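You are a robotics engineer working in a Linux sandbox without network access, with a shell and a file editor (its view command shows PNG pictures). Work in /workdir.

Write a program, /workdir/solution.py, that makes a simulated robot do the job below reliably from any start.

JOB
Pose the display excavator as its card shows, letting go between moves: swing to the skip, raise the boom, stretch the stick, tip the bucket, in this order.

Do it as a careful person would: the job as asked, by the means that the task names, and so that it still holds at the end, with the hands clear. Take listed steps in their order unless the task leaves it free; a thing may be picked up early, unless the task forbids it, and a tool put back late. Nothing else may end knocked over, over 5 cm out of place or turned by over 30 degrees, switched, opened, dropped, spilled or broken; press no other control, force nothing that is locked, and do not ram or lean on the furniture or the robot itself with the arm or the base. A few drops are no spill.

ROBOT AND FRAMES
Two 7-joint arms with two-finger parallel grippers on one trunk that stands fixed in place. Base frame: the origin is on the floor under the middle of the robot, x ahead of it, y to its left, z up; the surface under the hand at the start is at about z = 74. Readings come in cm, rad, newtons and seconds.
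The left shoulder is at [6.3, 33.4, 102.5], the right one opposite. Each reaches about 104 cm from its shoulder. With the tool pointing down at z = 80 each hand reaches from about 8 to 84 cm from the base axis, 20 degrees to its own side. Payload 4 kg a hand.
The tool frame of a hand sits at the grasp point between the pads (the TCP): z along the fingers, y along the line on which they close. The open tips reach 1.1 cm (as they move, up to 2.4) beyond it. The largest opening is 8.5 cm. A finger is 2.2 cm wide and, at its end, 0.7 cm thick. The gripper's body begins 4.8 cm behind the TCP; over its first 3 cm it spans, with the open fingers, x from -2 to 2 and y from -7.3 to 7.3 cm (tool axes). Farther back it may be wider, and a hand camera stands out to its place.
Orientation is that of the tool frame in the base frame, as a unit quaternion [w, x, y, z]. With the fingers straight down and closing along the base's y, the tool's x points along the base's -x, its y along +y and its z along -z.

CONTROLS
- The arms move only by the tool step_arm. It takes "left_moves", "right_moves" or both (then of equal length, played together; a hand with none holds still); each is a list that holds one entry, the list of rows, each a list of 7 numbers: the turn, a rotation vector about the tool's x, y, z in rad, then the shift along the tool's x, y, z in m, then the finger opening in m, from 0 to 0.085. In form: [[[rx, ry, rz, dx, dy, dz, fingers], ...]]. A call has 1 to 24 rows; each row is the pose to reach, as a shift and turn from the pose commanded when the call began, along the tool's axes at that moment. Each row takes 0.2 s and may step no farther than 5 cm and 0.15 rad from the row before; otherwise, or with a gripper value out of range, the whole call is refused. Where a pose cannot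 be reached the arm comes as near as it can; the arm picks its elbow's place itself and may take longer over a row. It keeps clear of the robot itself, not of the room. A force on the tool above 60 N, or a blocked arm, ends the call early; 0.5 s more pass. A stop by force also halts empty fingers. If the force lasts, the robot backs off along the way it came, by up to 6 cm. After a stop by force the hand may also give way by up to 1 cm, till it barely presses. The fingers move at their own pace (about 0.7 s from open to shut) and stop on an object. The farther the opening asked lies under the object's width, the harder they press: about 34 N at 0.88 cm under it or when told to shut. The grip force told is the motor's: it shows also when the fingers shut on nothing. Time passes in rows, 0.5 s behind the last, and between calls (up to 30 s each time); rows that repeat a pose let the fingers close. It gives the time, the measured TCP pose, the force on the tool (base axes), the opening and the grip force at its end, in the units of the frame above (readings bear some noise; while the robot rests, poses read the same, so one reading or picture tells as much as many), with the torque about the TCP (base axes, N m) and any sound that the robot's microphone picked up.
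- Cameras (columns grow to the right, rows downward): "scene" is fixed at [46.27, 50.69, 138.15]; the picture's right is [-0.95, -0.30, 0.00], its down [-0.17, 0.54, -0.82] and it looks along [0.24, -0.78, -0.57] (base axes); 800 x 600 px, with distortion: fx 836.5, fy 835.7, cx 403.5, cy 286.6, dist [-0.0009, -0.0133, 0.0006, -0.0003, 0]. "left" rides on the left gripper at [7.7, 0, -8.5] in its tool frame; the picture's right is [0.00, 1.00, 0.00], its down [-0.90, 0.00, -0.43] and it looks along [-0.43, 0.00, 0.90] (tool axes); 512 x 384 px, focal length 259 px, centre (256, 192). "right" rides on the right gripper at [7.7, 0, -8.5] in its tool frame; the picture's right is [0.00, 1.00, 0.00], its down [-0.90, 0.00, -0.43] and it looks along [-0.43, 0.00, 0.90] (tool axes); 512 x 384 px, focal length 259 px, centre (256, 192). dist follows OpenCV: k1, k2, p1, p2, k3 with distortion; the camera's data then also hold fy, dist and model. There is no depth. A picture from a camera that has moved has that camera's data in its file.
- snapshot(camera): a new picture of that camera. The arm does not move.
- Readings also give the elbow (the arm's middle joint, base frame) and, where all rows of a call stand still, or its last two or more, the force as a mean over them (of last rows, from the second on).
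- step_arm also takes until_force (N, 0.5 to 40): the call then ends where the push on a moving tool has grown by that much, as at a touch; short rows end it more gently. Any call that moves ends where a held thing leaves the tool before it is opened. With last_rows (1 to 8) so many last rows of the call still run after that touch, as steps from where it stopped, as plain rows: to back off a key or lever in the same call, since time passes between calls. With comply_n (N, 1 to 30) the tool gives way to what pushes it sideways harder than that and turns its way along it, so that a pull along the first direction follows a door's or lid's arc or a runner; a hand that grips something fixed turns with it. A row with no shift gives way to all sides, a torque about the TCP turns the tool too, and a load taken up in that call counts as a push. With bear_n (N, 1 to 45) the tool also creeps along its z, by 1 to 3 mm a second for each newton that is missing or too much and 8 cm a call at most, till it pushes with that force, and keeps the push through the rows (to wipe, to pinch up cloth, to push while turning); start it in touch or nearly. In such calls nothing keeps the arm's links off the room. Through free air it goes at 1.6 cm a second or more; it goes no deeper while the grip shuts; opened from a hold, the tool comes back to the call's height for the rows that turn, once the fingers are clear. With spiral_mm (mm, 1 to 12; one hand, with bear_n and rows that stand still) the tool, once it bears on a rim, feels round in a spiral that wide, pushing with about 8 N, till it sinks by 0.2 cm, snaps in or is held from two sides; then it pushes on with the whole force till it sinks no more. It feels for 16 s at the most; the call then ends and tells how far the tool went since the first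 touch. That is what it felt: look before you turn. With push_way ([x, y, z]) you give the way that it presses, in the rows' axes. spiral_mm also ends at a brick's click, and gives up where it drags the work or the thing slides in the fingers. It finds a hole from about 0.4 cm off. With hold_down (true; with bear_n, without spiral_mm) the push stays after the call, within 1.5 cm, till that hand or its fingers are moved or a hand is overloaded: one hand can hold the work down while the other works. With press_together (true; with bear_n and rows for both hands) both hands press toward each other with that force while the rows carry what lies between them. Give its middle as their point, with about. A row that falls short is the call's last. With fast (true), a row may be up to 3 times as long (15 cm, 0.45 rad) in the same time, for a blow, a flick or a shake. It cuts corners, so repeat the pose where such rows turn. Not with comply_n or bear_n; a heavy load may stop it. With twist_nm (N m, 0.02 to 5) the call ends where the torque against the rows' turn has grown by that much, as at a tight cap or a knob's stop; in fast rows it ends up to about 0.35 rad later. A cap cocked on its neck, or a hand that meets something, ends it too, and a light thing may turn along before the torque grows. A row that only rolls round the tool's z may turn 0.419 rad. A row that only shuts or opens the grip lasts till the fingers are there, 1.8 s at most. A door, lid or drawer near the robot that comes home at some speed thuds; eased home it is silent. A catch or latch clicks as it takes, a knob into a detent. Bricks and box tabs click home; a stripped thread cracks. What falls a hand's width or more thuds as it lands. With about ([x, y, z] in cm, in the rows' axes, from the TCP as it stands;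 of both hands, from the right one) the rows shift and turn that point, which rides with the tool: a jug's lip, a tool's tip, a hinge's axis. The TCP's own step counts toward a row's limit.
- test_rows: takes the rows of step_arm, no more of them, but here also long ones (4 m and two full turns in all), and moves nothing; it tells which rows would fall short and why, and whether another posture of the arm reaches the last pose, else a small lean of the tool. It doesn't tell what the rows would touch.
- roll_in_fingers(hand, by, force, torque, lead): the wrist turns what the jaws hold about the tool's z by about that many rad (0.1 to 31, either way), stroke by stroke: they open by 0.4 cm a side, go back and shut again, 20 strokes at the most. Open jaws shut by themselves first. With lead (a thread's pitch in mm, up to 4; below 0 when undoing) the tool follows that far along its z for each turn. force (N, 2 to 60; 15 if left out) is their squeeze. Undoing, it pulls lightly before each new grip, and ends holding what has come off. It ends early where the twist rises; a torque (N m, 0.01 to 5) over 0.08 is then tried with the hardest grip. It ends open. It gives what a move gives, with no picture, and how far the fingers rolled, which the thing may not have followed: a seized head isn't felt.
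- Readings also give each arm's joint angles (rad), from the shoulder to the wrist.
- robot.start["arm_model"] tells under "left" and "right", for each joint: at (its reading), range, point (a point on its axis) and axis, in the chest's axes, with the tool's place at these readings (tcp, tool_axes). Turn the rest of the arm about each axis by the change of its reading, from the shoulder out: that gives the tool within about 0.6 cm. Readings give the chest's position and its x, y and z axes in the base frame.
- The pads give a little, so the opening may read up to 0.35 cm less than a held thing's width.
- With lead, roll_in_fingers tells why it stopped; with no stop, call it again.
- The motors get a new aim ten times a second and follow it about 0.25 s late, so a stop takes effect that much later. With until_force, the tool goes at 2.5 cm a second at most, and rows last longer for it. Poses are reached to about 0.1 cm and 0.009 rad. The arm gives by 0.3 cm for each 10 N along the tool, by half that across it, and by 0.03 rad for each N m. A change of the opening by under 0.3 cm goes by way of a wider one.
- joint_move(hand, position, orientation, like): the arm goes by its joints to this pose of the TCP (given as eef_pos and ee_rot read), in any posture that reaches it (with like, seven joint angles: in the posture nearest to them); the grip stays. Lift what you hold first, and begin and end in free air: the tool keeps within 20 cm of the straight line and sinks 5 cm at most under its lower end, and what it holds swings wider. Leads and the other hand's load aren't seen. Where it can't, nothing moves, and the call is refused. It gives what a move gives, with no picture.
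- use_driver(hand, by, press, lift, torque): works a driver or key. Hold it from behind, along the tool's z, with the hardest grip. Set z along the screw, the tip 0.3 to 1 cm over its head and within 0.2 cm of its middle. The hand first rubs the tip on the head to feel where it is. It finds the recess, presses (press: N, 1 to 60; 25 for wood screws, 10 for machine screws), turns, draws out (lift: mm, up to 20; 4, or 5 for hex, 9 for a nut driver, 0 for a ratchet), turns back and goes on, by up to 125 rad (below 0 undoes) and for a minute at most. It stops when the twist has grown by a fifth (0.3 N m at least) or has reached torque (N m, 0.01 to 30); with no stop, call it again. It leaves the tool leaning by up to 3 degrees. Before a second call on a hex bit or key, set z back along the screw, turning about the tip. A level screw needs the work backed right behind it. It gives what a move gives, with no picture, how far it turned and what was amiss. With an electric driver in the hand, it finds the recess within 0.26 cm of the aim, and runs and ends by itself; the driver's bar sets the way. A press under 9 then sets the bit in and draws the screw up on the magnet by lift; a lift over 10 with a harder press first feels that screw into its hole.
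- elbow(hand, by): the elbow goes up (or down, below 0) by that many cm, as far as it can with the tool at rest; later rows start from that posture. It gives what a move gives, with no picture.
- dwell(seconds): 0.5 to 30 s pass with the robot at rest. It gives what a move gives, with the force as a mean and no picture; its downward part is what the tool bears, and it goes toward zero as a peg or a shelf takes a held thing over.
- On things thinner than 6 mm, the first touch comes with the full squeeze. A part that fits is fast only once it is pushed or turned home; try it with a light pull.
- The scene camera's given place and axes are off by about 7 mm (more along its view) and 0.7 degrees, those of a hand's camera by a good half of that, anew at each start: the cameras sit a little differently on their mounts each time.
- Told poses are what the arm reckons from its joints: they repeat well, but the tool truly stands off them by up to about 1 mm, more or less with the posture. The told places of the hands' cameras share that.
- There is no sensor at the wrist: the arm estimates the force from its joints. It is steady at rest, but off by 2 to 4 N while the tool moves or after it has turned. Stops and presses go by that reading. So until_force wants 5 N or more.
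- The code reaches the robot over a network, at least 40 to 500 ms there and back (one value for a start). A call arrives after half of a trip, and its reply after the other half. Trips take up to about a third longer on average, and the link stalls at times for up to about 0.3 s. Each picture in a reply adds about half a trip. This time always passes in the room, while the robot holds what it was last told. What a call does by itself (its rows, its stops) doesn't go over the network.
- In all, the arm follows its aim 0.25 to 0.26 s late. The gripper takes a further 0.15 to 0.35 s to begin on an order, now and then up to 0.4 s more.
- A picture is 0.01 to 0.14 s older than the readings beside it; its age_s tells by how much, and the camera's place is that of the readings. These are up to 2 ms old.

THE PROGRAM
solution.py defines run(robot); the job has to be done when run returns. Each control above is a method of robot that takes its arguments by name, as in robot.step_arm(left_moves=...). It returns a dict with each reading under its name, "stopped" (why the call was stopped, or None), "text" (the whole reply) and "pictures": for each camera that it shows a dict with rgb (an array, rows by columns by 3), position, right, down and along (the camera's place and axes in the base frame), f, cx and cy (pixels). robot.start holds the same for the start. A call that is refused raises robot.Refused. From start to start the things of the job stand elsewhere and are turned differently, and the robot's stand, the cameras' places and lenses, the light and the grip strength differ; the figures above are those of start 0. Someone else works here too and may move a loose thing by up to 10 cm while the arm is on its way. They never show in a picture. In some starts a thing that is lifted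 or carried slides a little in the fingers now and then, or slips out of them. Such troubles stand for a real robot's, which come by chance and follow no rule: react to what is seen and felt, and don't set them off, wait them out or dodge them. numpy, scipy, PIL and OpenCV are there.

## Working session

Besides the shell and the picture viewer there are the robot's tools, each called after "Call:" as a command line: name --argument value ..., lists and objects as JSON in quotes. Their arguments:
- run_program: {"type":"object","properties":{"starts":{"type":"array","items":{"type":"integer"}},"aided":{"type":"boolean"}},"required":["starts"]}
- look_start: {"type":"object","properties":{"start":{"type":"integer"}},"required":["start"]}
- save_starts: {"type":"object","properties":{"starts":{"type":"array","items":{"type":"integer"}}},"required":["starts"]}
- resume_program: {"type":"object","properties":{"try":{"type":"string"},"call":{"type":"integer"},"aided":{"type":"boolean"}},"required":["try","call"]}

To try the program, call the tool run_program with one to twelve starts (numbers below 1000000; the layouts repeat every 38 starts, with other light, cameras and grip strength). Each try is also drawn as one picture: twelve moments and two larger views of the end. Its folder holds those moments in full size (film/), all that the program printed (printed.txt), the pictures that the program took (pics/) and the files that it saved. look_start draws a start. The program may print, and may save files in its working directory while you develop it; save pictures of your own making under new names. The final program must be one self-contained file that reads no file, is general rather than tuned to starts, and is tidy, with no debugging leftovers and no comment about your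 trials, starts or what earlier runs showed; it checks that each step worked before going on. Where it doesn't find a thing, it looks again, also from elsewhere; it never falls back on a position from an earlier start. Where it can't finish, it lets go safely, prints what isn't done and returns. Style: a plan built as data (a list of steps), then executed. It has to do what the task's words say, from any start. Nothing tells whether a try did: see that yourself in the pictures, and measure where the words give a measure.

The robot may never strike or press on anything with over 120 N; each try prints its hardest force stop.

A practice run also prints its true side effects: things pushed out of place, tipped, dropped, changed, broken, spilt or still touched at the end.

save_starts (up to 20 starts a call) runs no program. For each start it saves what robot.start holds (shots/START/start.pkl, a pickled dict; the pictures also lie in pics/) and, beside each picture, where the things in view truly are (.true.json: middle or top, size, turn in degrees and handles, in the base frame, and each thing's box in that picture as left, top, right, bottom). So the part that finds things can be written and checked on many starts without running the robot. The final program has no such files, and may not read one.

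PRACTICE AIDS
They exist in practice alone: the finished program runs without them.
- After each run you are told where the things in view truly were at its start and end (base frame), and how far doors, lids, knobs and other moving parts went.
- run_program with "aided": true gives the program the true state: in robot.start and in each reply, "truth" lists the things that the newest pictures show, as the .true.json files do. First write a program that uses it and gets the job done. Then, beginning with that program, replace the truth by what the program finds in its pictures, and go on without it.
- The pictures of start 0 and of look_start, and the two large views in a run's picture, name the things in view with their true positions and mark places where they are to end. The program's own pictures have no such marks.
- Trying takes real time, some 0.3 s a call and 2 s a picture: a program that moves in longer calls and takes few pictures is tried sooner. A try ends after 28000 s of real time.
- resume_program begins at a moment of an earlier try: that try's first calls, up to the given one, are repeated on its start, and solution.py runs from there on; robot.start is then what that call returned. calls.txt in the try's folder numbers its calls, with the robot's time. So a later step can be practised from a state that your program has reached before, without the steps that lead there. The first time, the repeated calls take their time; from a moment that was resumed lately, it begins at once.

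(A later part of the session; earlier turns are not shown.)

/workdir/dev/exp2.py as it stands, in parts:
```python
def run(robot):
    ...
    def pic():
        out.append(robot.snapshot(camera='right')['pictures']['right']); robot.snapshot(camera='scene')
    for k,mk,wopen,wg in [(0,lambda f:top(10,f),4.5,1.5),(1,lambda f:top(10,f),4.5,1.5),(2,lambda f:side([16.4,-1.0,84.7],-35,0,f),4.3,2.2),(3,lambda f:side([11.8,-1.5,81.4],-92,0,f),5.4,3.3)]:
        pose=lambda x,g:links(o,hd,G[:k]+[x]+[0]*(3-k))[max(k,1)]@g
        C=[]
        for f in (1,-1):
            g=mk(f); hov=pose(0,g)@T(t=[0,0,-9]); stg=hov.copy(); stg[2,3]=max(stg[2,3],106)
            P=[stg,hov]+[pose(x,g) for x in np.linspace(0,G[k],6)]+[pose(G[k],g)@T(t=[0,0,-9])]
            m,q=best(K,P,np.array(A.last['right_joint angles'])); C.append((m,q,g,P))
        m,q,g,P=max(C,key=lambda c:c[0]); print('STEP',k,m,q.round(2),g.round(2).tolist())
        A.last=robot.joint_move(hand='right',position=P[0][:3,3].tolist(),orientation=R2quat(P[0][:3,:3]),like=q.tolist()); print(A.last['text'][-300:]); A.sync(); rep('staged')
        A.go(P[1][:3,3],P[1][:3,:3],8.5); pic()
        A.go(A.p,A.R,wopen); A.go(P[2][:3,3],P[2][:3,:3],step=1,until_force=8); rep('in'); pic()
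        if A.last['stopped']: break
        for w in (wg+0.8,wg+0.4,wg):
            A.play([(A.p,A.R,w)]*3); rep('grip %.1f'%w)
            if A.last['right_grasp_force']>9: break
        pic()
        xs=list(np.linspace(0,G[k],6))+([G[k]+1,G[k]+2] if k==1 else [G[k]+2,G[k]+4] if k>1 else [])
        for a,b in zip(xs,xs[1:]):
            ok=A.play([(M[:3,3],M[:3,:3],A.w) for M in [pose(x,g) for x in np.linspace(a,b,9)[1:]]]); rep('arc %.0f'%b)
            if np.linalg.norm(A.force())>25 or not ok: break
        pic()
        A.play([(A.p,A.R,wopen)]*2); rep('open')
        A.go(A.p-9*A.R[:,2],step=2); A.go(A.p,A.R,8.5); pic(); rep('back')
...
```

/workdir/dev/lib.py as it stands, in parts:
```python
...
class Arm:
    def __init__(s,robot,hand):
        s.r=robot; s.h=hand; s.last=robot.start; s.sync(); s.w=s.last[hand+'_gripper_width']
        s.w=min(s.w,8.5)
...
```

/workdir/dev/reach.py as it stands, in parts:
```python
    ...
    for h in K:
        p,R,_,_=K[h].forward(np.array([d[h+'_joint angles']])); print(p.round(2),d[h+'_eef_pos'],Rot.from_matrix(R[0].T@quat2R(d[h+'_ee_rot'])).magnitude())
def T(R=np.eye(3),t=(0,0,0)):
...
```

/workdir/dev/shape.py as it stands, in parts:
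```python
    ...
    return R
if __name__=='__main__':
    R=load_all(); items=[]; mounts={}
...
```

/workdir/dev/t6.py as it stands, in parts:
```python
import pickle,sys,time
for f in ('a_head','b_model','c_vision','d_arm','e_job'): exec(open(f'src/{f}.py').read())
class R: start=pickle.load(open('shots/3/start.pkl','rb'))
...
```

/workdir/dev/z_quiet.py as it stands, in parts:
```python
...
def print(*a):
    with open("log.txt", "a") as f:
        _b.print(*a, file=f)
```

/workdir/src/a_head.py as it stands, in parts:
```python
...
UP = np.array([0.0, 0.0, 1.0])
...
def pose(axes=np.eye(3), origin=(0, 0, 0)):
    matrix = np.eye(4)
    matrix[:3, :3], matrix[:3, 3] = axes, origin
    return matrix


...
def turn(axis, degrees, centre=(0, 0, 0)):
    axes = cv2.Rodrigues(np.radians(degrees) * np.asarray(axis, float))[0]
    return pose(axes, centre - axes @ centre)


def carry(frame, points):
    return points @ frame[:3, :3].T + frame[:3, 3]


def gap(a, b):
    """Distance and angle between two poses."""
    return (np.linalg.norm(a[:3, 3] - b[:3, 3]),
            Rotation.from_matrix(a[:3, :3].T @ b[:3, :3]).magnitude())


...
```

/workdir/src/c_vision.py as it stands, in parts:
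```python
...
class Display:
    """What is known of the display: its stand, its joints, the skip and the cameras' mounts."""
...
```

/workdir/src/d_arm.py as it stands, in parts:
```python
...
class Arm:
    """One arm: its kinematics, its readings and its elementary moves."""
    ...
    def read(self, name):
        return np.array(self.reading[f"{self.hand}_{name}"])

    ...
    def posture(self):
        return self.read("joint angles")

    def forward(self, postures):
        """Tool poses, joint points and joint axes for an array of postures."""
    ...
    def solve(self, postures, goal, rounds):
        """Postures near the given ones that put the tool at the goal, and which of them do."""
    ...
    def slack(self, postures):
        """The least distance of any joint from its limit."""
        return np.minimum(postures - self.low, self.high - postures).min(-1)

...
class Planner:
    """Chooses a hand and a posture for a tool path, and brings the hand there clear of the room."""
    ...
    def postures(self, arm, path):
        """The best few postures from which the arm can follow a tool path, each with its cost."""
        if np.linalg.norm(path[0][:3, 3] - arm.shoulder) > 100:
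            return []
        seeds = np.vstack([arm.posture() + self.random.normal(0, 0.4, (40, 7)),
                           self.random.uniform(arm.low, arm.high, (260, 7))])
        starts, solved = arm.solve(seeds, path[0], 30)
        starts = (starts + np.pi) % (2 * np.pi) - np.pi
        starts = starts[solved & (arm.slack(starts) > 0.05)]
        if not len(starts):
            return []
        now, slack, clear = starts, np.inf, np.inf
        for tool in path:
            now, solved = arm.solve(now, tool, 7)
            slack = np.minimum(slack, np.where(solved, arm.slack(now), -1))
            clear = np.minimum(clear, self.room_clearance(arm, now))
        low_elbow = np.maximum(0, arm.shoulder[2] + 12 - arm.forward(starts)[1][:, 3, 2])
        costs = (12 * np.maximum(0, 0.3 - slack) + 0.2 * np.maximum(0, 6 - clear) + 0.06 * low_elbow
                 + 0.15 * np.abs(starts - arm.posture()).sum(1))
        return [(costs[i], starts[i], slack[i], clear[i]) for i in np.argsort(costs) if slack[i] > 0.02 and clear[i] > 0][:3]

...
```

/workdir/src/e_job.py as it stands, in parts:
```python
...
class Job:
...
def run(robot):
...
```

Call:
run_program --starts '[3,13,22]'

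```text
start 3: the program ran to its end; ended at 222 s after 91 calls; force stops 0; side effects: none; picture: runs/008_start3/film.png
truly, at the start (base frame, cm): model bucket ram barrel middle [47.2, -32.2, 85.2], turned to -2.7 degrees (shut -120.0, open 120.0); model stick middle [47.8, -31.1, 87.0], turned to -45.0 degrees (shut -45.0, open 40.0); folded teal t-shirt middle [33.5, -71.5, 77.1], turned -89.0 degrees; red t-shirt middle [61.0, -74.0, 76.6], its own corners (two of the hem, then the upper outer ends) [[55.5, -76.3, 74.6], [58.1, -71.6, 74.2], [61.9, -77.3, 74.1], [60.8, -59.4, 74.7]], the middle of its top edge [65.0, -70.2, 74.2], 20% lying open; model stick ram barrel middle [50.0, -26.5, 91.9], turned to -3.5 degrees (shut -120.0, open 120.0); folded teal t-shirt middle [34.3, -71.0, 75.0], turned -91.0 degrees; model bucket ram rod middle [48.2, -30.2, 82.6], turned to 67.3 degrees (shut -120.0, open 120.0); yellow hose end middle [41.4, 17.5, 74.6], turned -90.0 degrees; model cab middle [57.0, -12.9, 81.8], turned to -0.0 degrees (shut -15.0, open 75.0); model boom middle [51.5, -23.5, 87.6], turned to -0.0 degrees (shut 0.0, open 26.0); model boom ram rod middle [52.9, -20.5, 84.7], turned to 0.0 degrees (shut -120.0, open 120.0); model boom ram barrel middle [53.1, -20.2, 83.9], turned to -0.0 degrees (shut -120.0, open 120.0); blue hose end middle [41.4, 21.8, 74.6], turned -90.0 degrees; model bucket middle [50.3, -25.8, 81.5], turned to 70.0 degrees (shut 0.0, open 70.0); white hose end middle [41.4, 26.1, 74.6], turned -90.0 degrees; yellow hose middle [56.0, 17.7, 74.3]
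truly, at the end (base frame, cm): model stick ram rod middle [58.7, -22.2, 95.5], turned to -49.6 degrees (shut -120.0, open 120.0); model stick ram barrel middle [58.4, -21.6, 95.3], turned to -9.6 degrees (shut -120.0, open 120.0); model bucket ram barrel middle [62.8, -31.2, 97.2], turned to 0.0 degrees (shut -120.0, open 120.0); model stick middle [62.3, -30.1, 95.2], turned to 40.0 degrees (shut -45.0, open 40.0); model bucket ram rod middle [63.2, -32.0, 97.0], turned to 0.0 degrees (shut -120.0, open 120.0); model boom middle [57.9, -20.5, 90.2], turned to 26.0 degrees (shut 0.0, open 26.0); model bucket middle [65.7, -37.6, 94.1], turned to 0.0 degrees (shut 0.0, open 70.0); model boom ram rod middle [57.2, -18.9, 86.2], turned to -1.1 degrees (shut -120.0, open 120.0); model boom ram barrel middle [57.2, -18.9, 84.3], turned to 24.9 degrees (shut -120.0, open 120.0); model cab middle [54.7, -12.6, 81.8], turned to 50.5 degrees (shut -15.0, open 75.0)
truly, parts that move: model bucket ram barrel turns from -120 (shut) to 120 (open) degrees: -2.7 at the start, -2.8 to 1 on the way, 0 at the end; model stick turns from -45 (shut) to 40 (open) degrees: -45 at the start, -45 to 40 on the way, 40 at the end; model stick ram barrel turns from -120 (shut) to 120 (open) degrees: -3.5 at the start, -9.6 to -0 on the way, -9.6 at the end; model bucket ram rod turns from -120 (shut) to 120 (open) degrees: 67.3 at the start, -0 to 67.3 on the way, 0 at the end; model cab turns from -15 (shut) to 75 (open) degrees: -0 at the start, -0.3 to 50.6 on the way, 50.5 at the end; model boom turns from 0 (shut) to 26 (open) degrees: -0 at the start, -0 to 26 on the way, 26 at the end; model boom ram rod turns from -120 (shut) to 120 (open) degrees: 0 at the start, -1.1 to 0 on the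 way, -1.1 at the end; model boom ram barrel turns from -120 (shut) to 120 (open) degrees: -0 at the start, -0 to 24.9 on the way, 24.9 at the end
The excavator stands as its card shows.

start 13: the program ran to its end; ended at 212 s after 90 calls; force stops 0; side effects: none; picture: runs/008_start13/film.png
truly, at the start (base frame, cm): model stick ram rod middle [57.6, -26.3, 92.0], turned to 41.4 degrees (shut -120.0, open 120.0); model stick middle [57.8, -26.1, 87.0], turned to -45.0 degrees (shut -45.0, open 40.0); model bucket ram barrel middle [57.2, -27.2, 85.2], turned to -2.7 degrees (shut -120.0, open 120.0); model stick ram barrel middle [60.0, -21.5, 91.9], turned to -3.5 degrees (shut -120.0, open 120.0); model bucket ram rod middle [58.2, -25.2, 82.6], turned to 67.3 degrees (shut -120.0, open 120.0); model boom middle [61.5, -18.5, 87.6], turned to -0.0 degrees (shut 0.0, open 26.0); model bucket middle [60.3, -20.8, 81.5], turned to 70.0 degrees (shut 0.0, open 70.0); model boom ram rod middle [62.9, -15.5, 84.7], turned to 0.0 degrees (shut -120.0, open 120.0); model boom ram barrel middle [63.1, -15.2, 83.9], turned to -0.0 degrees (shut -120.0, open 120.0); yellow hose end middle [51.4, 22.5, 74.6], turned -90.0 degrees; model cab middle [67.0, -7.9, 81.8], turned to -0.0 degrees (shut -15.0, open 75.0); blue hose end middle [51.4, 26.8, 74.6], turned -90.0 degrees; yellow hose middle [66.0, 22.7, 74.3]; white hose end middle [51.4, 31.1, 74.6], turned -90.0 degrees; blue hose middle [66.0, 26.6, 74.3]; white hose middle [66.0, 31.3, 74.3]
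truly, at the end (base frame, cm): model stick ram rod middle [68.7, -17.1, 95.5], turned to -49.6 degrees (shut -120.0, open 120.0); model stick ram barrel middle [68.5, -16.6, 95.3], turned to -9.6 degrees (shut -120.0, open 120.0); model bucket ram barrel middle [73.0, -26.2, 97.2], turned to 0.0 degrees (shut -120.0, open 120.0); model stick middle [72.4, -25.0, 95.2], turned to 40.0 degrees (shut -45.0, open 40.0); model bucket ram rod middle [73.3, -26.9, 97.0], turned to 0.0 degrees (shut -120.0, open 120.0); model boom middle [67.9, -15.4, 90.2], turned to 26.0 degrees (shut 0.0, open 26.0); model bucket middle [75.9, -32.5, 94.1], turned to 0.0 degrees (shut 0.0, open 70.0); model boom ram rod middle [67.2, -13.9, 86.2], turned to -1.1 degrees (shut -120.0, open 120.0); model boom ram barrel middle [67.2, -13.9, 84.3], turned to 24.9 degrees (shut -120.0, open 120.0); model cab middle [64.7, -7.6, 81.8], turned to 51.0 degrees (shut -15.0, open 75.0); pose card middle [90.2, -9.0, 85.7], turned -94.0 degrees
truly, parts that move: model stick ram rod turns from -120 (shut) to 120 (open) degrees: 41.4 at the start, -49.6 to 41.4 on the way, -49.6 at the end; model stick turns from -45 (shut) to 40 (open) degrees: -45 at the start, -45 to 40 on the way, 40 at the end; model bucket ram barrel turns from -120 (shut) to 120 (open) degrees: -2.7 at the start, -2.8 to 1 on the way, 0 at the end; model stick ram barrel turns from -120 (shut) to 120 (open) degrees: -3.5 at the start, -9.6 to 0.1 on the way, -9.6 at the end; model bucket ram rod turns from -120 (shut) to 120 (open) degrees: 67.3 at the start, -0 to 67.3 on the way, 0 at the end; model boom turns from 0 (shut) to 26 (open) degrees: -0 at the start, -0 to 26 on the way, 26 at the end; model bucket turns from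 0 (shut) to 70 (open) degrees: 70 at the start, -0 to 70 on the way, 0 at the end; model boom ram rod turns from -120 (shut) to 120 (open) degrees: 0 at the start, -1.1 to 0 on the way, -1.1 at the end
The excavator stands as its card shows.

start 22: the program ran to its end; ended at 218 s after 92 calls; force stops 0; side effects: none; picture: runs/008_start22/film.png
truly, at the start (base frame, cm): model cab middle [60.1, 48.9, 81.8], turned to -0.0 degrees (shut -15.0, open 75.0); model boom ram rod middle [62.5, 40.6, 84.7], turned to 0.0 degrees (shut -120.0, open 120.0); model stick ram barrel middle [64.7, 34.3, 91.9], turned to -3.5 degrees (shut -120.0, open 120.0); model boom middle [63.6, 37.5, 87.6], turned to -0.0 degrees (shut 0.0, open 26.0); model boom ram barrel middle [62.4, 40.9, 83.9], turned to -0.0 degrees (shut -120.0, open 120.0); yellow hose end middle [27.5, 59.3, 74.6], turned -45.0 degrees; yellow hose middle [37.7, 69.8, 74.3]; blue hose end middle [24.5, 62.3, 74.6], turned -45.0 degrees; blue hose middle [34.9, 72.6, 74.3]; model stick ram rod middle [66.4, 29.2, 92.0], turned to 41.4 degrees (shut -120.0, open 120.0); white hose end middle [21.4, 65.4, 74.6], turned -45.0 degrees; white hose middle [31.6, 75.9, 74.3]; model bucket middle [64.4, 35.0, 81.5], turned to 70.0 degrees (shut 0.0, open 70.0); model stick middle [66.3, 29.5, 87.0], turned to -45.0 degrees (shut -45.0, open 40.0); yellow hose end middle [48.2, 80.0, 74.6], turned -45.0 degrees; green hose end middle [18.4, 68.4, 74.6], turned -45.0 degrees
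truly, at the end (base frame, cm): model stick ram barrel middle [67.1, 43.6, 95.3], turned to -9.6 degrees (shut -120.0, open 120.0); model bucket ram barrel middle [77.0, 39.8, 97.2], turned to 0.0 degrees (shut -120.0, open 120.0); model stick middle [75.8, 40.3, 95.2], turned to 40.0 degrees (shut -45.0, open 40.0); model bucket ram rod middle [77.8, 39.5, 97.0], turned to 0.0 degrees (shut -120.0, open 120.0); model boom middle [66.0, 44.1, 90.2], turned to 26.0 degrees (shut 0.0, open 26.0); model bucket middle [83.5, 37.3, 94.1], turned to 0.0 degrees (shut 0.0, open 70.0); model boom ram rod middle [64.4, 44.7, 86.2], turned to -1.1 degrees (shut -120.0, open 120.0); model boom ram barrel middle [64.4, 44.7, 84.3], turned to 24.9 degrees (shut -120.0, open 120.0); model cab middle [58.2, 47.5, 81.8], turned to 49.8 degrees (shut -15.0, open 75.0); pose card middle [74.4, 67.5, 85.7], turned -49.0 degrees
truly, parts that move: model cab turns from -15 (shut) to 75 (open) degrees: -0 at the start, -0.5 to 49.9 on the way, 49.8 at the end; model boom ram rod turns from -120 (shut) to 120 (open) degrees: 0 at the start, -1.1 to 0 on the way, -1.1 at the end; model stick ram barrel turns from -120 (shut) to 120 (open) degrees: -3.5 at the start, -9.6 to -0 on the way, -9.6 at the end; model boom turns from 0 (shut) to 26 (open) degrees: -0 at the start, -0 to 26 on the way, 26 at the end; model boom ram barrel turns from -120 (shut) to 120 (open) degrees: -0 at the start, -0 to 24.9 on the way, 24.9 at the end; model stick ram rod turns from -120 (shut) to 120 (open) degrees: 41.4 at the start, -49.6 to 41.4 on the way, -49.6 at the end; model bucket turns from 0 (shut) to 70 (open) degrees: 70 at the start, -0 to 70 on the way, 0 at the end; model stick turns from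 -45 (shut) to 40 (open) degrees: -45 at the start, -45 to 40 on the way, 40 at the end
The excavator stands as its card shows.
```

```bash
cd /workdir && cut -c1-190 runs/008_start3/log.txt; for s in 13 22; do echo == $s; grep -v "follow\|travel\| reach" runs/008_start$s/log.txt | cut -c1-190; grep "until_force': 18" runs/008_start$s/log.txt; done
```

```text
LOCATE 0.64 [ 55.13 -30.25  74.   103.04]
  travel 1 True right 5.5 [-0.24 -0.01  0.56  1.7   0.01  1.45 -2.34] None
  travel 1 True left 8.8 [ 0.53  0.34 -0.08  1.42 -0.4   0.99  1.57] None
 reach left 1
LOCATE 0.89 [ 55.75 -14.75  74.   244.52]
  travel 1 True left 18.1 [ 1.13  0.46 -0.09  1.57  0.66  0.76  2.  ] None
 reach left 1
  travel 2 True left 28.9 [-0.18  1.12 -1.39  1.29  0.47  0.97  2.04] None
 reach left 0
MEASURE True [ 0.01 -0.05  0.05 -0.13] [0.82 0.75 0.85 0.74 0.9  0.92 0.89] [ 55.51 -15.21  74.01 243.98] [50.   24.03 -0.23] [-0.02 -0.43  1.    0.    0.    0.  ]
  travel 1 True left 42.1 [-2.05  0.33 -1.64  1.65  0.33  1.51  1.97] None
  travel 1 True right 44.9 [ 0.43  0.45  0.29  1.46  0.02  1.36 -2.19] None
 reach right 1
    follow 4 {} True right 47.3 F [1.6 0.3 2. ] w 4.52 g 0.0 gap [0.06 0.01] slack 0.69 None []
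    follow 20 {'until_force': 8} True right 52.0 F [-0.5 -1.  -1. ] w 4.52 g 0.1 gap [0.08 0.01] slack 0.86 None []
    follow 4 {} True right 54.1 F [ 0.3 -1.2 -0.8] w 1.8 g 25.1 gap [0.08 0.01] slack 0.86 None []
    follow 26 {'until_force': 18} True right 60.8 F [ 0.4 -2.9  0.5] w 1.8 g 25.3 gap [0.08 0.  ] slack 0.99 None []
    follow 1 {} True right 61.8 F [ 0.6 -2.1  0.1] w 1.8 g 25.3 gap [0.07 0.01] slack 0.99 None []
    follow 4 {} True right 63.9 F [-0.5 -0.2  0.4] w 4.49 g 0.1 gap [0.04 0.  ] slack 0.99 None []
    follow 21 {'until_force': 10} True right 68.8 F [-1.4  1.  -0.1] w 4.49 g 0.0 gap [0.11 0.  ] slack 0.74 None []
    follow 4 {} True right 71.0 F [-1.4  1.  -0.2] w 8.48 g 0.0 gap [0.11 0.  ] slack 0.73 None []
MOVED swing to the skip [(10, 0)]
  travel 1 True right 79.2 [ 0.02  0.01  0.18  2.2  -0.7   0.51 -2.  ] None
 reach right 1
MEASURE True [50.34  0.04  0.01  1.99] [0.86 0.79 0.91 0.84 0.39 0.98 0.81] [ 55.51 -15.21  74.01 243.98] [50.   24.03 -0.23] [-0.29 -0.1  -0.06 -0.    0.01 -0.  ]
  travel 1 True right 87.4 [ 0.3   0.58  0.18  1.23  0.07  1.3  -1.32] None
 reach right 1
    follow 4 {} True right 90.0 F [ 0.2  0.4 -0.1] w 4.49 g 0.0 gap [0.11 0.  ] slack 0.74 None []
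    follow 21 {'until_force': 8} True right 95.0 F [-1.7 -1.2  1.7] w 4.49 g 0.0 gap [0.05 0.  ] slack 1.00 None []
    follow 4 {} True right 97.1 F [-0.9 -0.7  1.1] w 1.8 g 25.6 gap [0.04 0.01] slack 1.00 None []
    follow 15 {'until_force': 18} True right 100.8 F [ 5.9 -8.3 -6.1] w 1.8 g 25.6 gap [0.6  0.01] slack 0.94 None []
    follow 1 {} True right 101.8 F [ 1.9 -2.   0. ] w 1.8 g 26.0 gap [0. 0.] slack 0.94 None []
    follow 4 {} True right 103.9 F [ 1.5 -1.5  1.2] w 4.49 g 0.1 gap [0.01 0.  ] slack 0.94 None []
    follow 20 {'until_force': 10} True right 108.6 F [-2.3  0.9 -0.3] w 4.49 g 0.1 gap [0.09 0.  ] slack 0.68 None []
    follow 4 {} True right 110.8 F [-2.   1.1 -0.3] w 8.48 g 0.1 gap [0.09 0.  ] slack 0.68 None []
MOVED raise the boom [(10, 0)]
  travel 2 True right 118.3 [ 0.25 -0.06  0.39  2.11 -0.5   0.63 -2.24] None
 reach right 1
MEASURE True [50.12 25.91  0.12 -0.56] [0.86 0.8  0.85 0.88 0.54 1.   0.82] [ 55.51 -15.21  74.01 243.98] [50.   24.03 -0.23] [-0.34 -0.09 -0.05 -0.    0.01 -0.  ]
  travel 2 True right 137.4 [-0.93  1.22 -0.38  1.98  1.63 -1.28 -0.14] None
 reach right 8
    follow 4 {} True right 139.8 F [-2.4  5.4 -2.1] w 4.49 g 0.1 gap [0.02 0.  ] slack 0.55 None []
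    follow 11 {'until_force': 8} True right 142.7 F [-1.1 -1.2 -0.3] w 4.49 g 0.1 gap [0.06 0.  ] slack 0.57 None []
    follow 4 {} True right 145.4 F [-1.1 -0.9 -0.8] w 3.25 g 12.1 gap [0.04 0.  ] slack 0.57 None []
    follow 45 {'until_force': 18} True right 156.0 F [ -0.7  -0.7 -14.8] w 3.28 g 17.3 gap [0.32 0.01] slack 0.36 None []
    follow 1 {} True right 156.9 F [  0.5  -1.8 -10.2] w 3.28 g 16.8 gap [0.01 0.  ] slack 0.36 None []
    follow 4 {} True right 159.6 F [ 1.  -3.   2.1] w 4.56 g 0.1 gap [0. 0.] slack 0.36 None []
    follow 11 {'until_force': 10} True right 162.5 F [-1.5 -0.6  0.1] w 4.56 g 0.0 gap [0.05 0.  ] slack 0.29 None []
    follow 4 {} True right 164.7 F [-1.5 -0.9  0.2] w 8.52 g 0.1 gap [0.05 0.  ] slack 0.29 None []
MOVED stretch the stick [(0, 25)]
  travel 2 True right 172.8 [-0.56 -0.04 -0.39  2.08  2.57 -0.66  0.96] None
 reach right 1
MEASURE True [50.3  26.02 85.22 -1.39] [0.87 0.69 0.8  0.91 0.48 1.   0.8 ] [ 55.51 -15.21  74.01 243.98] [50.   24.03 -0.23] [-0.27 -0.1  -0.06 -0.    0.01 -0.  ]
  travel 2 True right 184.6 [-1.23  1.28 -0.71  2.25  1.16 -1.    0.73] None
 reach right 0
    follow 4 {} True right 186.9 F [-0.6  1.6 -0.6] w 5.44 g 0.0 gap [0.01 0.  ] slack 0.28 None []
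    follow 12 {'until_force': 8} True right 190.1 F [-0.9  0.1  0.4] w 5.44 g 0.1 gap [0.07 0.01] slack 0.36 None []
    follow 4 {} True right 192.2 F [ 0.3 -2.7  0.2] w 3.81 g 25.0 gap [0.2  0.01] slack 0.36 None []
    follow 38 {'until_force': 18} True right 201.3 F [ 3.8 -2.5 -4.1] w 3.84 g 25.3 gap [0.21 0.02] slack 0.36 None []
    follow 1 {} True right 202.2 F [ 2.7 -1.6 -2.3] w 3.84 g 25.8 gap [0.01 0.  ] slack 0.36 None []
    follow 4 {} True right 204.2 F [ 2.4 -0.9  1.1] w 5.44 g 0.0 gap [0.01 0.  ] slack 0.36 None []
    follow 11 {'until_force': 10} True right 207.1 F [ 0.6  0.1 -0.5] w 5.44 g 0.0 gap [0.09 0.  ] slack 0.28 None []
    follow 4 {} True right 209.2 F [ 0.8 -0.7 -0.5] w 8.52 g 0.1 gap [0.05 0.  ] slack 0.28 None []
MOVED tip the bucket [(0, 0)]
  travel 2 True right 219.9 [-0.93 -0.04 -0.74  2.08  2.54 -0.67  1.01] None
 reach right 1
MEASURE True [50.41 25.99 85.22 68.45] [0.86 0.79 0.81 0.8  0.47 1.   0.85] [ 55.51 -15.21  74.01 243.98] [50.   24.03 -0.23] [-0.26 -0.1  -0.05 -0.    0.01 -0.  ]
== 13
LOCATE 0.46 [ 65.63 -10.25  74.   230.  ]
LOCATE 0.81 [ 65.5  -10.99  74.   244.48]
MEASURE True [ 0.04 -0.11  0.13  0.65] [0.81 0.74 0.88 0.83 0.86 0.93 0.96] [ 65.47 -10.25  74.04 243.95] [50.01 24.02 -0.07] [-0.05  0.38 -0.78 -0.    0.01 -0.01]
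MOVED swing to the skip [(10, 0)]
MEASURE True [50.96 -0.06  0.26  0.58] [0.89 0.72 0.91 0.73 0.47 0.96 0.79] [ 65.47 -10.25  74.04 243.95] [50.01 24.02 -0.07] [ 0.27 -0.1   0.08 -0.   -0.   -0.  ]
MOVED raise the boom [(10, 0)]
MEASURE True [50.98 25.98  0.13 -0.29] [0.84 0.68 0.75 0.75 0.49 0.96 0.88] [ 65.47 -10.25  74.04 243.95] [50.01 24.02 -0.07] [ 0.24 -0.19  0.04 -0.   -0.   -0.  ]
MOVED stretch the stick [(0, 0)]
MEASURE True [50.96 25.97 85.04 -0.55] [0.84 0.69 0.88 0.88 0.43 0.94 0.84] [ 65.47 -10.25  74.04 243.95] [50.01 24.02 -0.07] [ 0.3  -0.12  0.07 -0.   -0.   -0.  ]
MOVED tip the bucket [(0, 0)]
MEASURE True [51.02 26.04 85.16 68.18] [0.83 0.67 0.88 0.85 0.44 0.95 0.83] [ 65.47 -10.25  74.04 243.95] [50.01 24.02 -0.07] [ 0.3  -0.12  0.08  0.   -0.   -0.  ]
    follow 26 {'until_force': 18} True right 56.7 F [-0.3 -0.8  0.3] w 1.8 g 11.7 gap [0.15 0.01] slack 0.70 None []
    follow 15 {'until_force': 18} True right 96.2 F [ 3.8 -5.3 -4.9] w 1.8 g 11.2 gap [0.51 0.01] slack 0.71 None []
    follow 45 {'until_force': 18} True right 143.4 F [ -1.1   1.7 -10.6] w 3.23 g 8.3 gap [0.34 0.01] slack 0.52 None []
    follow 38 {'until_force': 18} True right 190.5 F [-0.2  1.  -3.3] w 3.84 g 14.6 gap [0.15 0.02] slack 0.58 None []
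== 22
LOCATE 0.74 [ 60.49  47.26  74.   289.52]
LOCATE 0.81 [ 61.24  46.88  74.   288.04]
MEASURE True [-0.1  -0.01 -0.03  0.65] [0.85 0.76 0.82 0.72 0.81 0.95 0.82] [ 60.57  46.12  74.07 289.01] [50.11 24.09 -0.24] [-0.37 -0.12  0.05 -0.01 -0.01 -0.  ]
MOVED swing to the skip [(10, 0)]
MEASURE True [49.61  0.14 -0.02  1.07] [0.9  0.76 0.92 0.78 0.41 0.96 0.81] [ 60.57  46.12  74.07 289.01] [50.11 24.09 -0.24] [-0.22 -0.08  0.07 -0.01 -0.01 -0.  ]
MOVED raise the boom [(10, 0)]
MEASURE True [49.32 26.05  0.26 -1.2 ] [0.84 0.77 0.85 0.86 0.46 0.97 0.81] [ 60.57  46.12  74.07 289.01] [50.11 24.09 -0.24] [-0.24 -0.13  0.05 -0.01 -0.01 -0.  ]
MOVED stretch the stick [(24, 0)]
MEASURE True [49.59 26.09 85.24 -1.46] [0.83 0.84 0.71 0.93 0.48 0.95 0.78] [ 60.57  46.12  74.07 289.01] [50.11 24.09 -0.24] [-0.23 -0.06  0.06 -0.01 -0.01 -0.  ]
MOVED tip the bucket [(10, 0)]
MEASURE True [49.65 26.17 85.09 68.05] [0.85 0.74 0.73 0.82 0.47 0.96 0.8 ] [ 60.57  46.12  74.07 289.01] [50.11 24.09 -0.24] [-0.25 -0.09  0.08 -0.01 -0.01 -0.  ]
    follow 26 {'until_force': 18} True left 56.8 F [ 4.3 -1.3  1.8] w 1.8 g 23.6 gap [0.15 0.01] slack 0.74 None []
    follow 15 {'until_force': 18} True left 101.5 F [ 10.8  -2.  -10.4] w 1.8 g 23.9 gap [0.5  0.01] slack 0.88 None []
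    follow 45 {'until_force': 18} True left 145.8 F [  0.4  -1.1 -15.3] w 3.24 g 16.0 gap [0.4  0.02] slack 0.85 None []
    follow 38 {'until_force': 18} True left 201.0 F [-3.2  1.7 -2.3] w 3.84 g 24.4 gap [0.26 0.02] slack 0.87 None []
```

View /workdir/runs/008_start3/film.png

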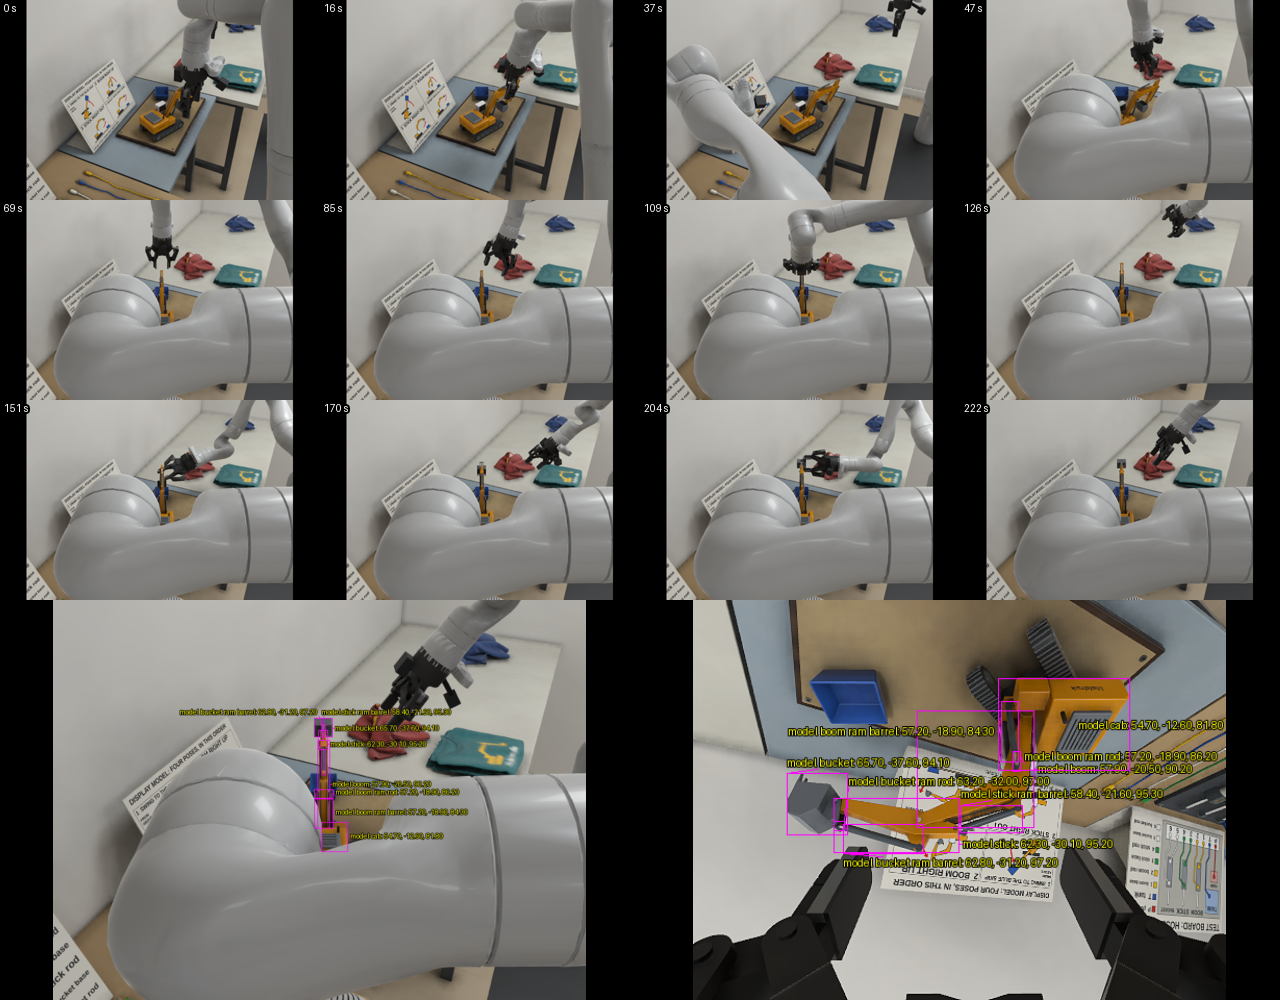

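```bash
cd /workdir && sed -i 's/overrun=2.3/overrun=2.0/; s/overrun=3.8/overrun=3.3/' src/e_job.py && cat > dev/fake.py <<'EOF'
import pickle,sys,time,os
os.environ['OMP_NUM_THREADS']=os.environ['OPENBLAS_NUM_THREADS']='1'
for f in ('a_head','b_model','c_vision','d_arm','e_job'): exec(open(f'src/{f}.py').read())
np.set_printoptions(suppress=True,linewidth=200,precision=2)
class Fake:
    class Refused(Exception): pass
    def __init__(s,n):
        s.start=pickle.load(open(f'shots/{n}/start.pkl','rb')); s.k={h:Arm(s,h) for h in('left','right')}
        s.q={h:a.posture() for h,a in s.k.items()}; s.w={'left':8.5,'right':8.5}; s.minslack=9; s.calls=0; s.width=0; s.trace=[]
    def reply(s):
        s.calls+=1; r={'stopped':None,'text':'every row is in reach'}
        for h,a in s.k.items():
            T=a.forward(s.q[h][None])[0][0]
            r.update({h+'_eef_pos':T[:3,3],h+'_ee_rot':np.roll(Rotation.from_matrix(T[:3,:3]).as_quat(),1),h+'_joint angles':s.q[h].copy(),h+'_grasp_force':15,h+'_gripper_width':s.w[h]+.4})
        return r
    def joint_move(s,hand,position,orientation,like): s.q[hand]=np.array(like); s.trace.append((hand,s.q[hand])); return s.reply()
    def step_arm(s,until_force=None,**m):
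        for k,rows in m.items():
            h=k[:-6]; a=s.k[h]; T=a.forward(s.q[h][None])[0][0]; prev=T
            assert 1<=len(rows[0])<=24
            for r in rows[0]:
                G=T@pose(Rotation.from_rotvec(r[:3]).as_matrix(),np.array(r[3:6])*100); d=gap(prev,G); assert d[0]<5 and d[1]<.15; prev=G
                s.q[h]=a.solve(s.q[h][None],G,15)[0][0]; s.w[h]=r[6]*100; s.minslack=min(s.minslack,a.slack(s.q[h]))
        return s.reply()
    def test_rows(s,**m): assert 1<=len(list(m.values())[0][0])<=24; return s.reply()
    def dwell(s,seconds): return s.reply()
def trial(stand,n):
    R=Fake(n); notes=[]
    class V:
        def __init__(s,name,*a): s.name=name
    globals()['View']=V
    Arm.picture=lambda s:V(s.hand)
    def locate(s,v): s.state['stand']=np.array([stand[0],stand[1],74,stand[2]]); return .9
    def skip(s,v): s.state['skip']=np.array([50.,24,0]); return True
    Display.locate=locate; Display.find_skip=skip; Display.fit=lambda *a:None; Display.agrees=lambda *a,**k:True; Display.measure=lambda *a:True
    def reach(s,c,arms=None):
        r=REACH(s,c,arms); notes.append(f"{r[0].hand[0] if r[0] else 'NONE'}{r[1]}"); return r
    Planner.reach=reach
    def move(s,step,tried):
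        R.minslack=9; MOVE(s,step,tried); notes[-1]=f"[{notes[-1][0]}{tried[-1]}{R.minslack:.2f}]"
    Job.move=move
    t0=time.time(); print(stand,end=' '); run(R); print('     ',*notes,R.calls,round(time.time()-t0),flush=True)
REACH=Planner.reach; MOVE=Job.move
def rot(x,y,d): p=carry(turn(UP,d),np.array([x,y,0])); return (round(float(p[0]),1),round(float(p[1]),1),244+d)
if __name__=='__main__':
    S=[(rot(x,y,0),0) for x in(55.5,60.5,65.5,70.5) for y in(-15.2,-10.2,-5.2,-.2)]+[(rot(x,y,45),1) for x in(65.5,70.5,75.5,80.5) for y in(-15.2,-.2)]+[(rot(x,y,-45),0) for x,y in((70.5,-10.2),(75.5,-.2))]+[(rot(x,y,0),0) for x,y in((55.5,-20.2),(55.5,4.8),(50.5,-10.2),(65.5,9.8))]
    for st,n in S[int(sys.argv[1])::2]: trial(st,n)
EOF
(python dev/fake.py 0 > dev/o0.txt 2>&1 &  python dev/fake.py 1 > dev/o1.txt 2>&1; wait); cat dev/o0.txt dev/o1.txt
```

```text
(55.5, -15.2, 244) The excavator stands as its card shows.
      l1 l1 l0 [r(10, 0)0.69] r1 [r(10, 0)0.65] r1 [r(0, 25)0.30] r1 [r(0, 0)0.28] r1 76 27
(55.5, -5.2, 244) The excavator stands as its card shows.
      l1 l1 l0 [l(20, 0)0.58] l1 [l(20, 0)0.74] l1 [l(24, 0)0.40] l1 [r(-10, 12)0.25] r1 76 26
(60.5, -15.2, 244) The excavator stands as its card shows.
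      l1 l1 l0 [r(10, 0)0.62] r1 [r(10, 0)0.60] r1 [r(0, 15)0.33] r1 [r(0, 0)0.35] r1 78 34
(60.5, -5.2, 244) The excavator stands as its card shows.
      l1 l1 l0 [l(20, 0)0.40] l1 [l(20, 0)0.40] l7 [l(12, 0)0.29] l7 [r(0, 0)0.24] r1 75 41
(65.5, -15.2, 244) The excavator stands as its card shows.
      l1 l1 l0 [r(10, 0)0.49] r1 [r(10, 0)0.49] r1 [r(32, 25)0.34] r1 [r(0, 0)0.43] r1 71 33
(65.5, -5.2, 244) The excavator stands as its card shows.
      l1 l1 l1 [r(10, 0)0.34] r1 [r(10, 0)0.25] r1 [r(32, 25)0.30] r1 [r(0, 0)0.34] r1 77 36
(70.5, -15.2, 244) The excavator stands as its card shows.
      l1 l1 l0 [r(20, 0)0.14] r1 [r(20, 0)0.40] r1 [r(12, 0)0.38] r1 [r(0, 0)0.31] r1 75 28
(70.5, -5.2, 244) Stopped: no hand can reach the part to swing to the skip
Not done: swing to the skip, raise the boom, stretch the stick, tip the bucket
      l1 l1 l1 NONENone 10 9
(57.1, 35.6, 289) The excavator stands as its card shows.
      r3 r1 r1 [l(10, 0)0.30] l1 [l(10, 0)0.67] l1 [l(24, 0)0.37] l1 [l(20, 0)0.50] l1 68 34
(60.6, 39.1, 289) The excavator stands as its card shows.
      r3 r1 r1 [l(10, 0)0.35] l1 [l(10, 0)0.67] l1 [l(24, 0)0.41] l1 [l(20, 0)0.51] l1 70 29
(64.1, 42.6, 289) The excavator stands as its card shows.
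      l0 l1 l0 [l(10, 0)0.46] l1 [l(10, 0)0.46] l1 [l(24, 0)0.31] l1 [l(20, 0)0.42] l1 71 26
(67.7, 46.2, 289) Stopped: no hand can reach the part to tip the bucket
Not done: tip the bucket
      l0 l1 l0 [l(20, 0)0.54] l1 [l(20, 0)0.70] l1 [l(24, 0)0.37] l1 NONENone 62 20
(42.6, -57.1, 199) Stopped: no hand can reach the part to stretch the stick
Not done: stretch the stick, tip the bucket
      r1 r3 r0 [r(10, 0)0.58] r3 [r(10, 0)0.67] r3 NONENone 39 22
(55.5, -20.2, 244) The excavator stands as its card shows.
      r1 r1 r5 [r(10, 0)0.49] r1 [r(10, 0)0.59] r1 [r(0, 15)0.27] r1 [r(0, 0)0.35] r1 77 29
(50.5, -10.2, 244) The excavator stands as its card shows.
      l1 l1 l0 [l(20, 0)0.57] l1 [l(20, 0)0.77] l7 [r(0, 25)0.10] r1 [r(-10, 12)0.22] r1 78 42
(55.5, -10.2, 244) The excavator stands as its card shows.
      l1 l1 l0 [l(20, 0)0.48] l7 [l(20, 0)0.48] l7 [r(0, 25)0.23] r1 [r(-10, 12)0.35] r1 77 25
(55.5, -0.2, 244) The excavator stands as its card shows.
      l1 l1 l0 [l(10, 0)0.41] l1 [l(10, 0)0.41] l1 [l(24, 0)0.30] l1 [l(20, 0)0.46] l1 71 27
(60.5, -10.2, 244) The excavator stands as its card shows.
      l1 l1 l0 [r(10, 0)0.58] r1 [r(10, 0)0.50] r1 [r(32, 25)0.27] r1 [r(0, 0)0.31] r1 75 34
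(60.5, -0.2, 244) The excavator stands as its card shows.
      l1 l1 l0 [l(20, 0)0.50] l1 [l(20, 0)0.65] l1 [l(24, 0)0.37] l1 [r(-10, 12)0.30] r1 74 41
(65.5, -10.2, 244) The excavator stands as its card shows.
      l1 l1 l0 [r(10, 0)0.43] r1 [r(10, 0)0.42] r1 [r(0, 0)0.32] r1 [r(0, 0)0.32] r1 75 36
(65.5, -0.2, 244) The excavator stands as its card shows.
      l1 l1 l1 [l(20, 0)0.19] l1 [l(20, 0)0.20] l1 [l(24, 0)0.35] l1 [r(0, 0)0.33] r1 72 34
(70.5, -10.2, 244) Stopped: no hand can reach the part to swing to the skip
Not done: swing to the skip, raise the boom, stretch the stick, tip the bucket
      l1 l1 l0 NONENone 10 9
(70.5, -0.2, 244) Stopped: no hand can reach the part to swing to the skip
Not done: swing to the skip, raise the boom, stretch the stick, tip the bucket
      l1 l1 l1 NONENone 12 7
(46.5, 46.2, 289) The excavator stands as its card shows.
      r3 r1 r9 [l(10, 0)0.48] l1 [l(10, 0)0.49] l1 [l(24, 0)0.49] l1 [l(20, 0)0.42] l1 70 33
(50.0, 49.7, 289) The excavator stands as its card shows.
      l3 l3 l0 [l(10, 0)0.67] l1 [l(10, 0)0.32] l1 [l(12, 0)0.37] l1 [l(10, 0)0.46] l1 76 39
(53.5, 53.2, 289) The excavator stands as its card shows.
      l3 l3 l0 [l(10, 0)0.59] l1 [l(10, 0)0.33] l1 [l(12, 0)0.47] l1 [l(10, 0)0.45] l1 76 27
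(57.1, 56.8, 289) The excavator stands as its card shows.
      l3 l1 l0 [l(10, 0)0.32] l1 [l(10, 0)0.30] l1 [l(12, 0)0.85] l1 [l(10, 0)0.90] l1 73 22
(53.2, -53.5, 199) The excavator stands as its card shows.
      r1 r1 r1 [r(10, 0)0.66] r1 [r(10, 0)0.60] r1 [r(0, 25)0.25] r1 [r(-10, 12)0.39] r1 76 24
(55.5, 4.8, 244) The excavator stands as its card shows.
      l1 l1 l0 [l(10, 0)0.54] l1 [l(10, 0)0.54] l1 [l(24, 0)0.34] l1 [l(20, 0)0.31] l1 68 40
(65.5, 9.8, 244) The excavator stands as its card shows.
      l1 l1 l0 [l(20, 0)0.46] l1 [l(20, 0)0.65] l1 [l(24, 0)0.38] l1 [l(20, 0)0.34] l1 66 38
```

```bash
cd /workdir && sed -i 's/, (0, 25), (32, 25))/, (0, 25))/' src/e_job.py && sed -i 's/costs = (12 \* np.maximum(0, 0.3 - slack) + 0.2 \* np.maximum(0, 6 - clear)/costs = (10 * np.maximum(0, 0.28 - slack) + 0.15 * np.maximum(0, 6 - clear)/' src/d_arm.py && grep -n "costs = " src/d_arm.py && dev/build.sh && cat > dev/sum.sh <<'EOF'
#!/bin/sh
for d in "$@"; do echo "== $d"; grep -v "follow\|travel\| reach" $d/log.txt | cut -c1-100; grep "until_force': 18" $d/log.txt | cut -c1-120; grep -h "False\|NO ROUTE\|CANNOT" $d/log.txt | cut -c1-220; done
EOF
chmod +x dev/sum.sh
```

```text
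184:        costs = (10 * np.maximum(0, 0.28 - slack) + 0.15 * np.maximum(0, 6 - clear) + 0.06 * low_elbow
```

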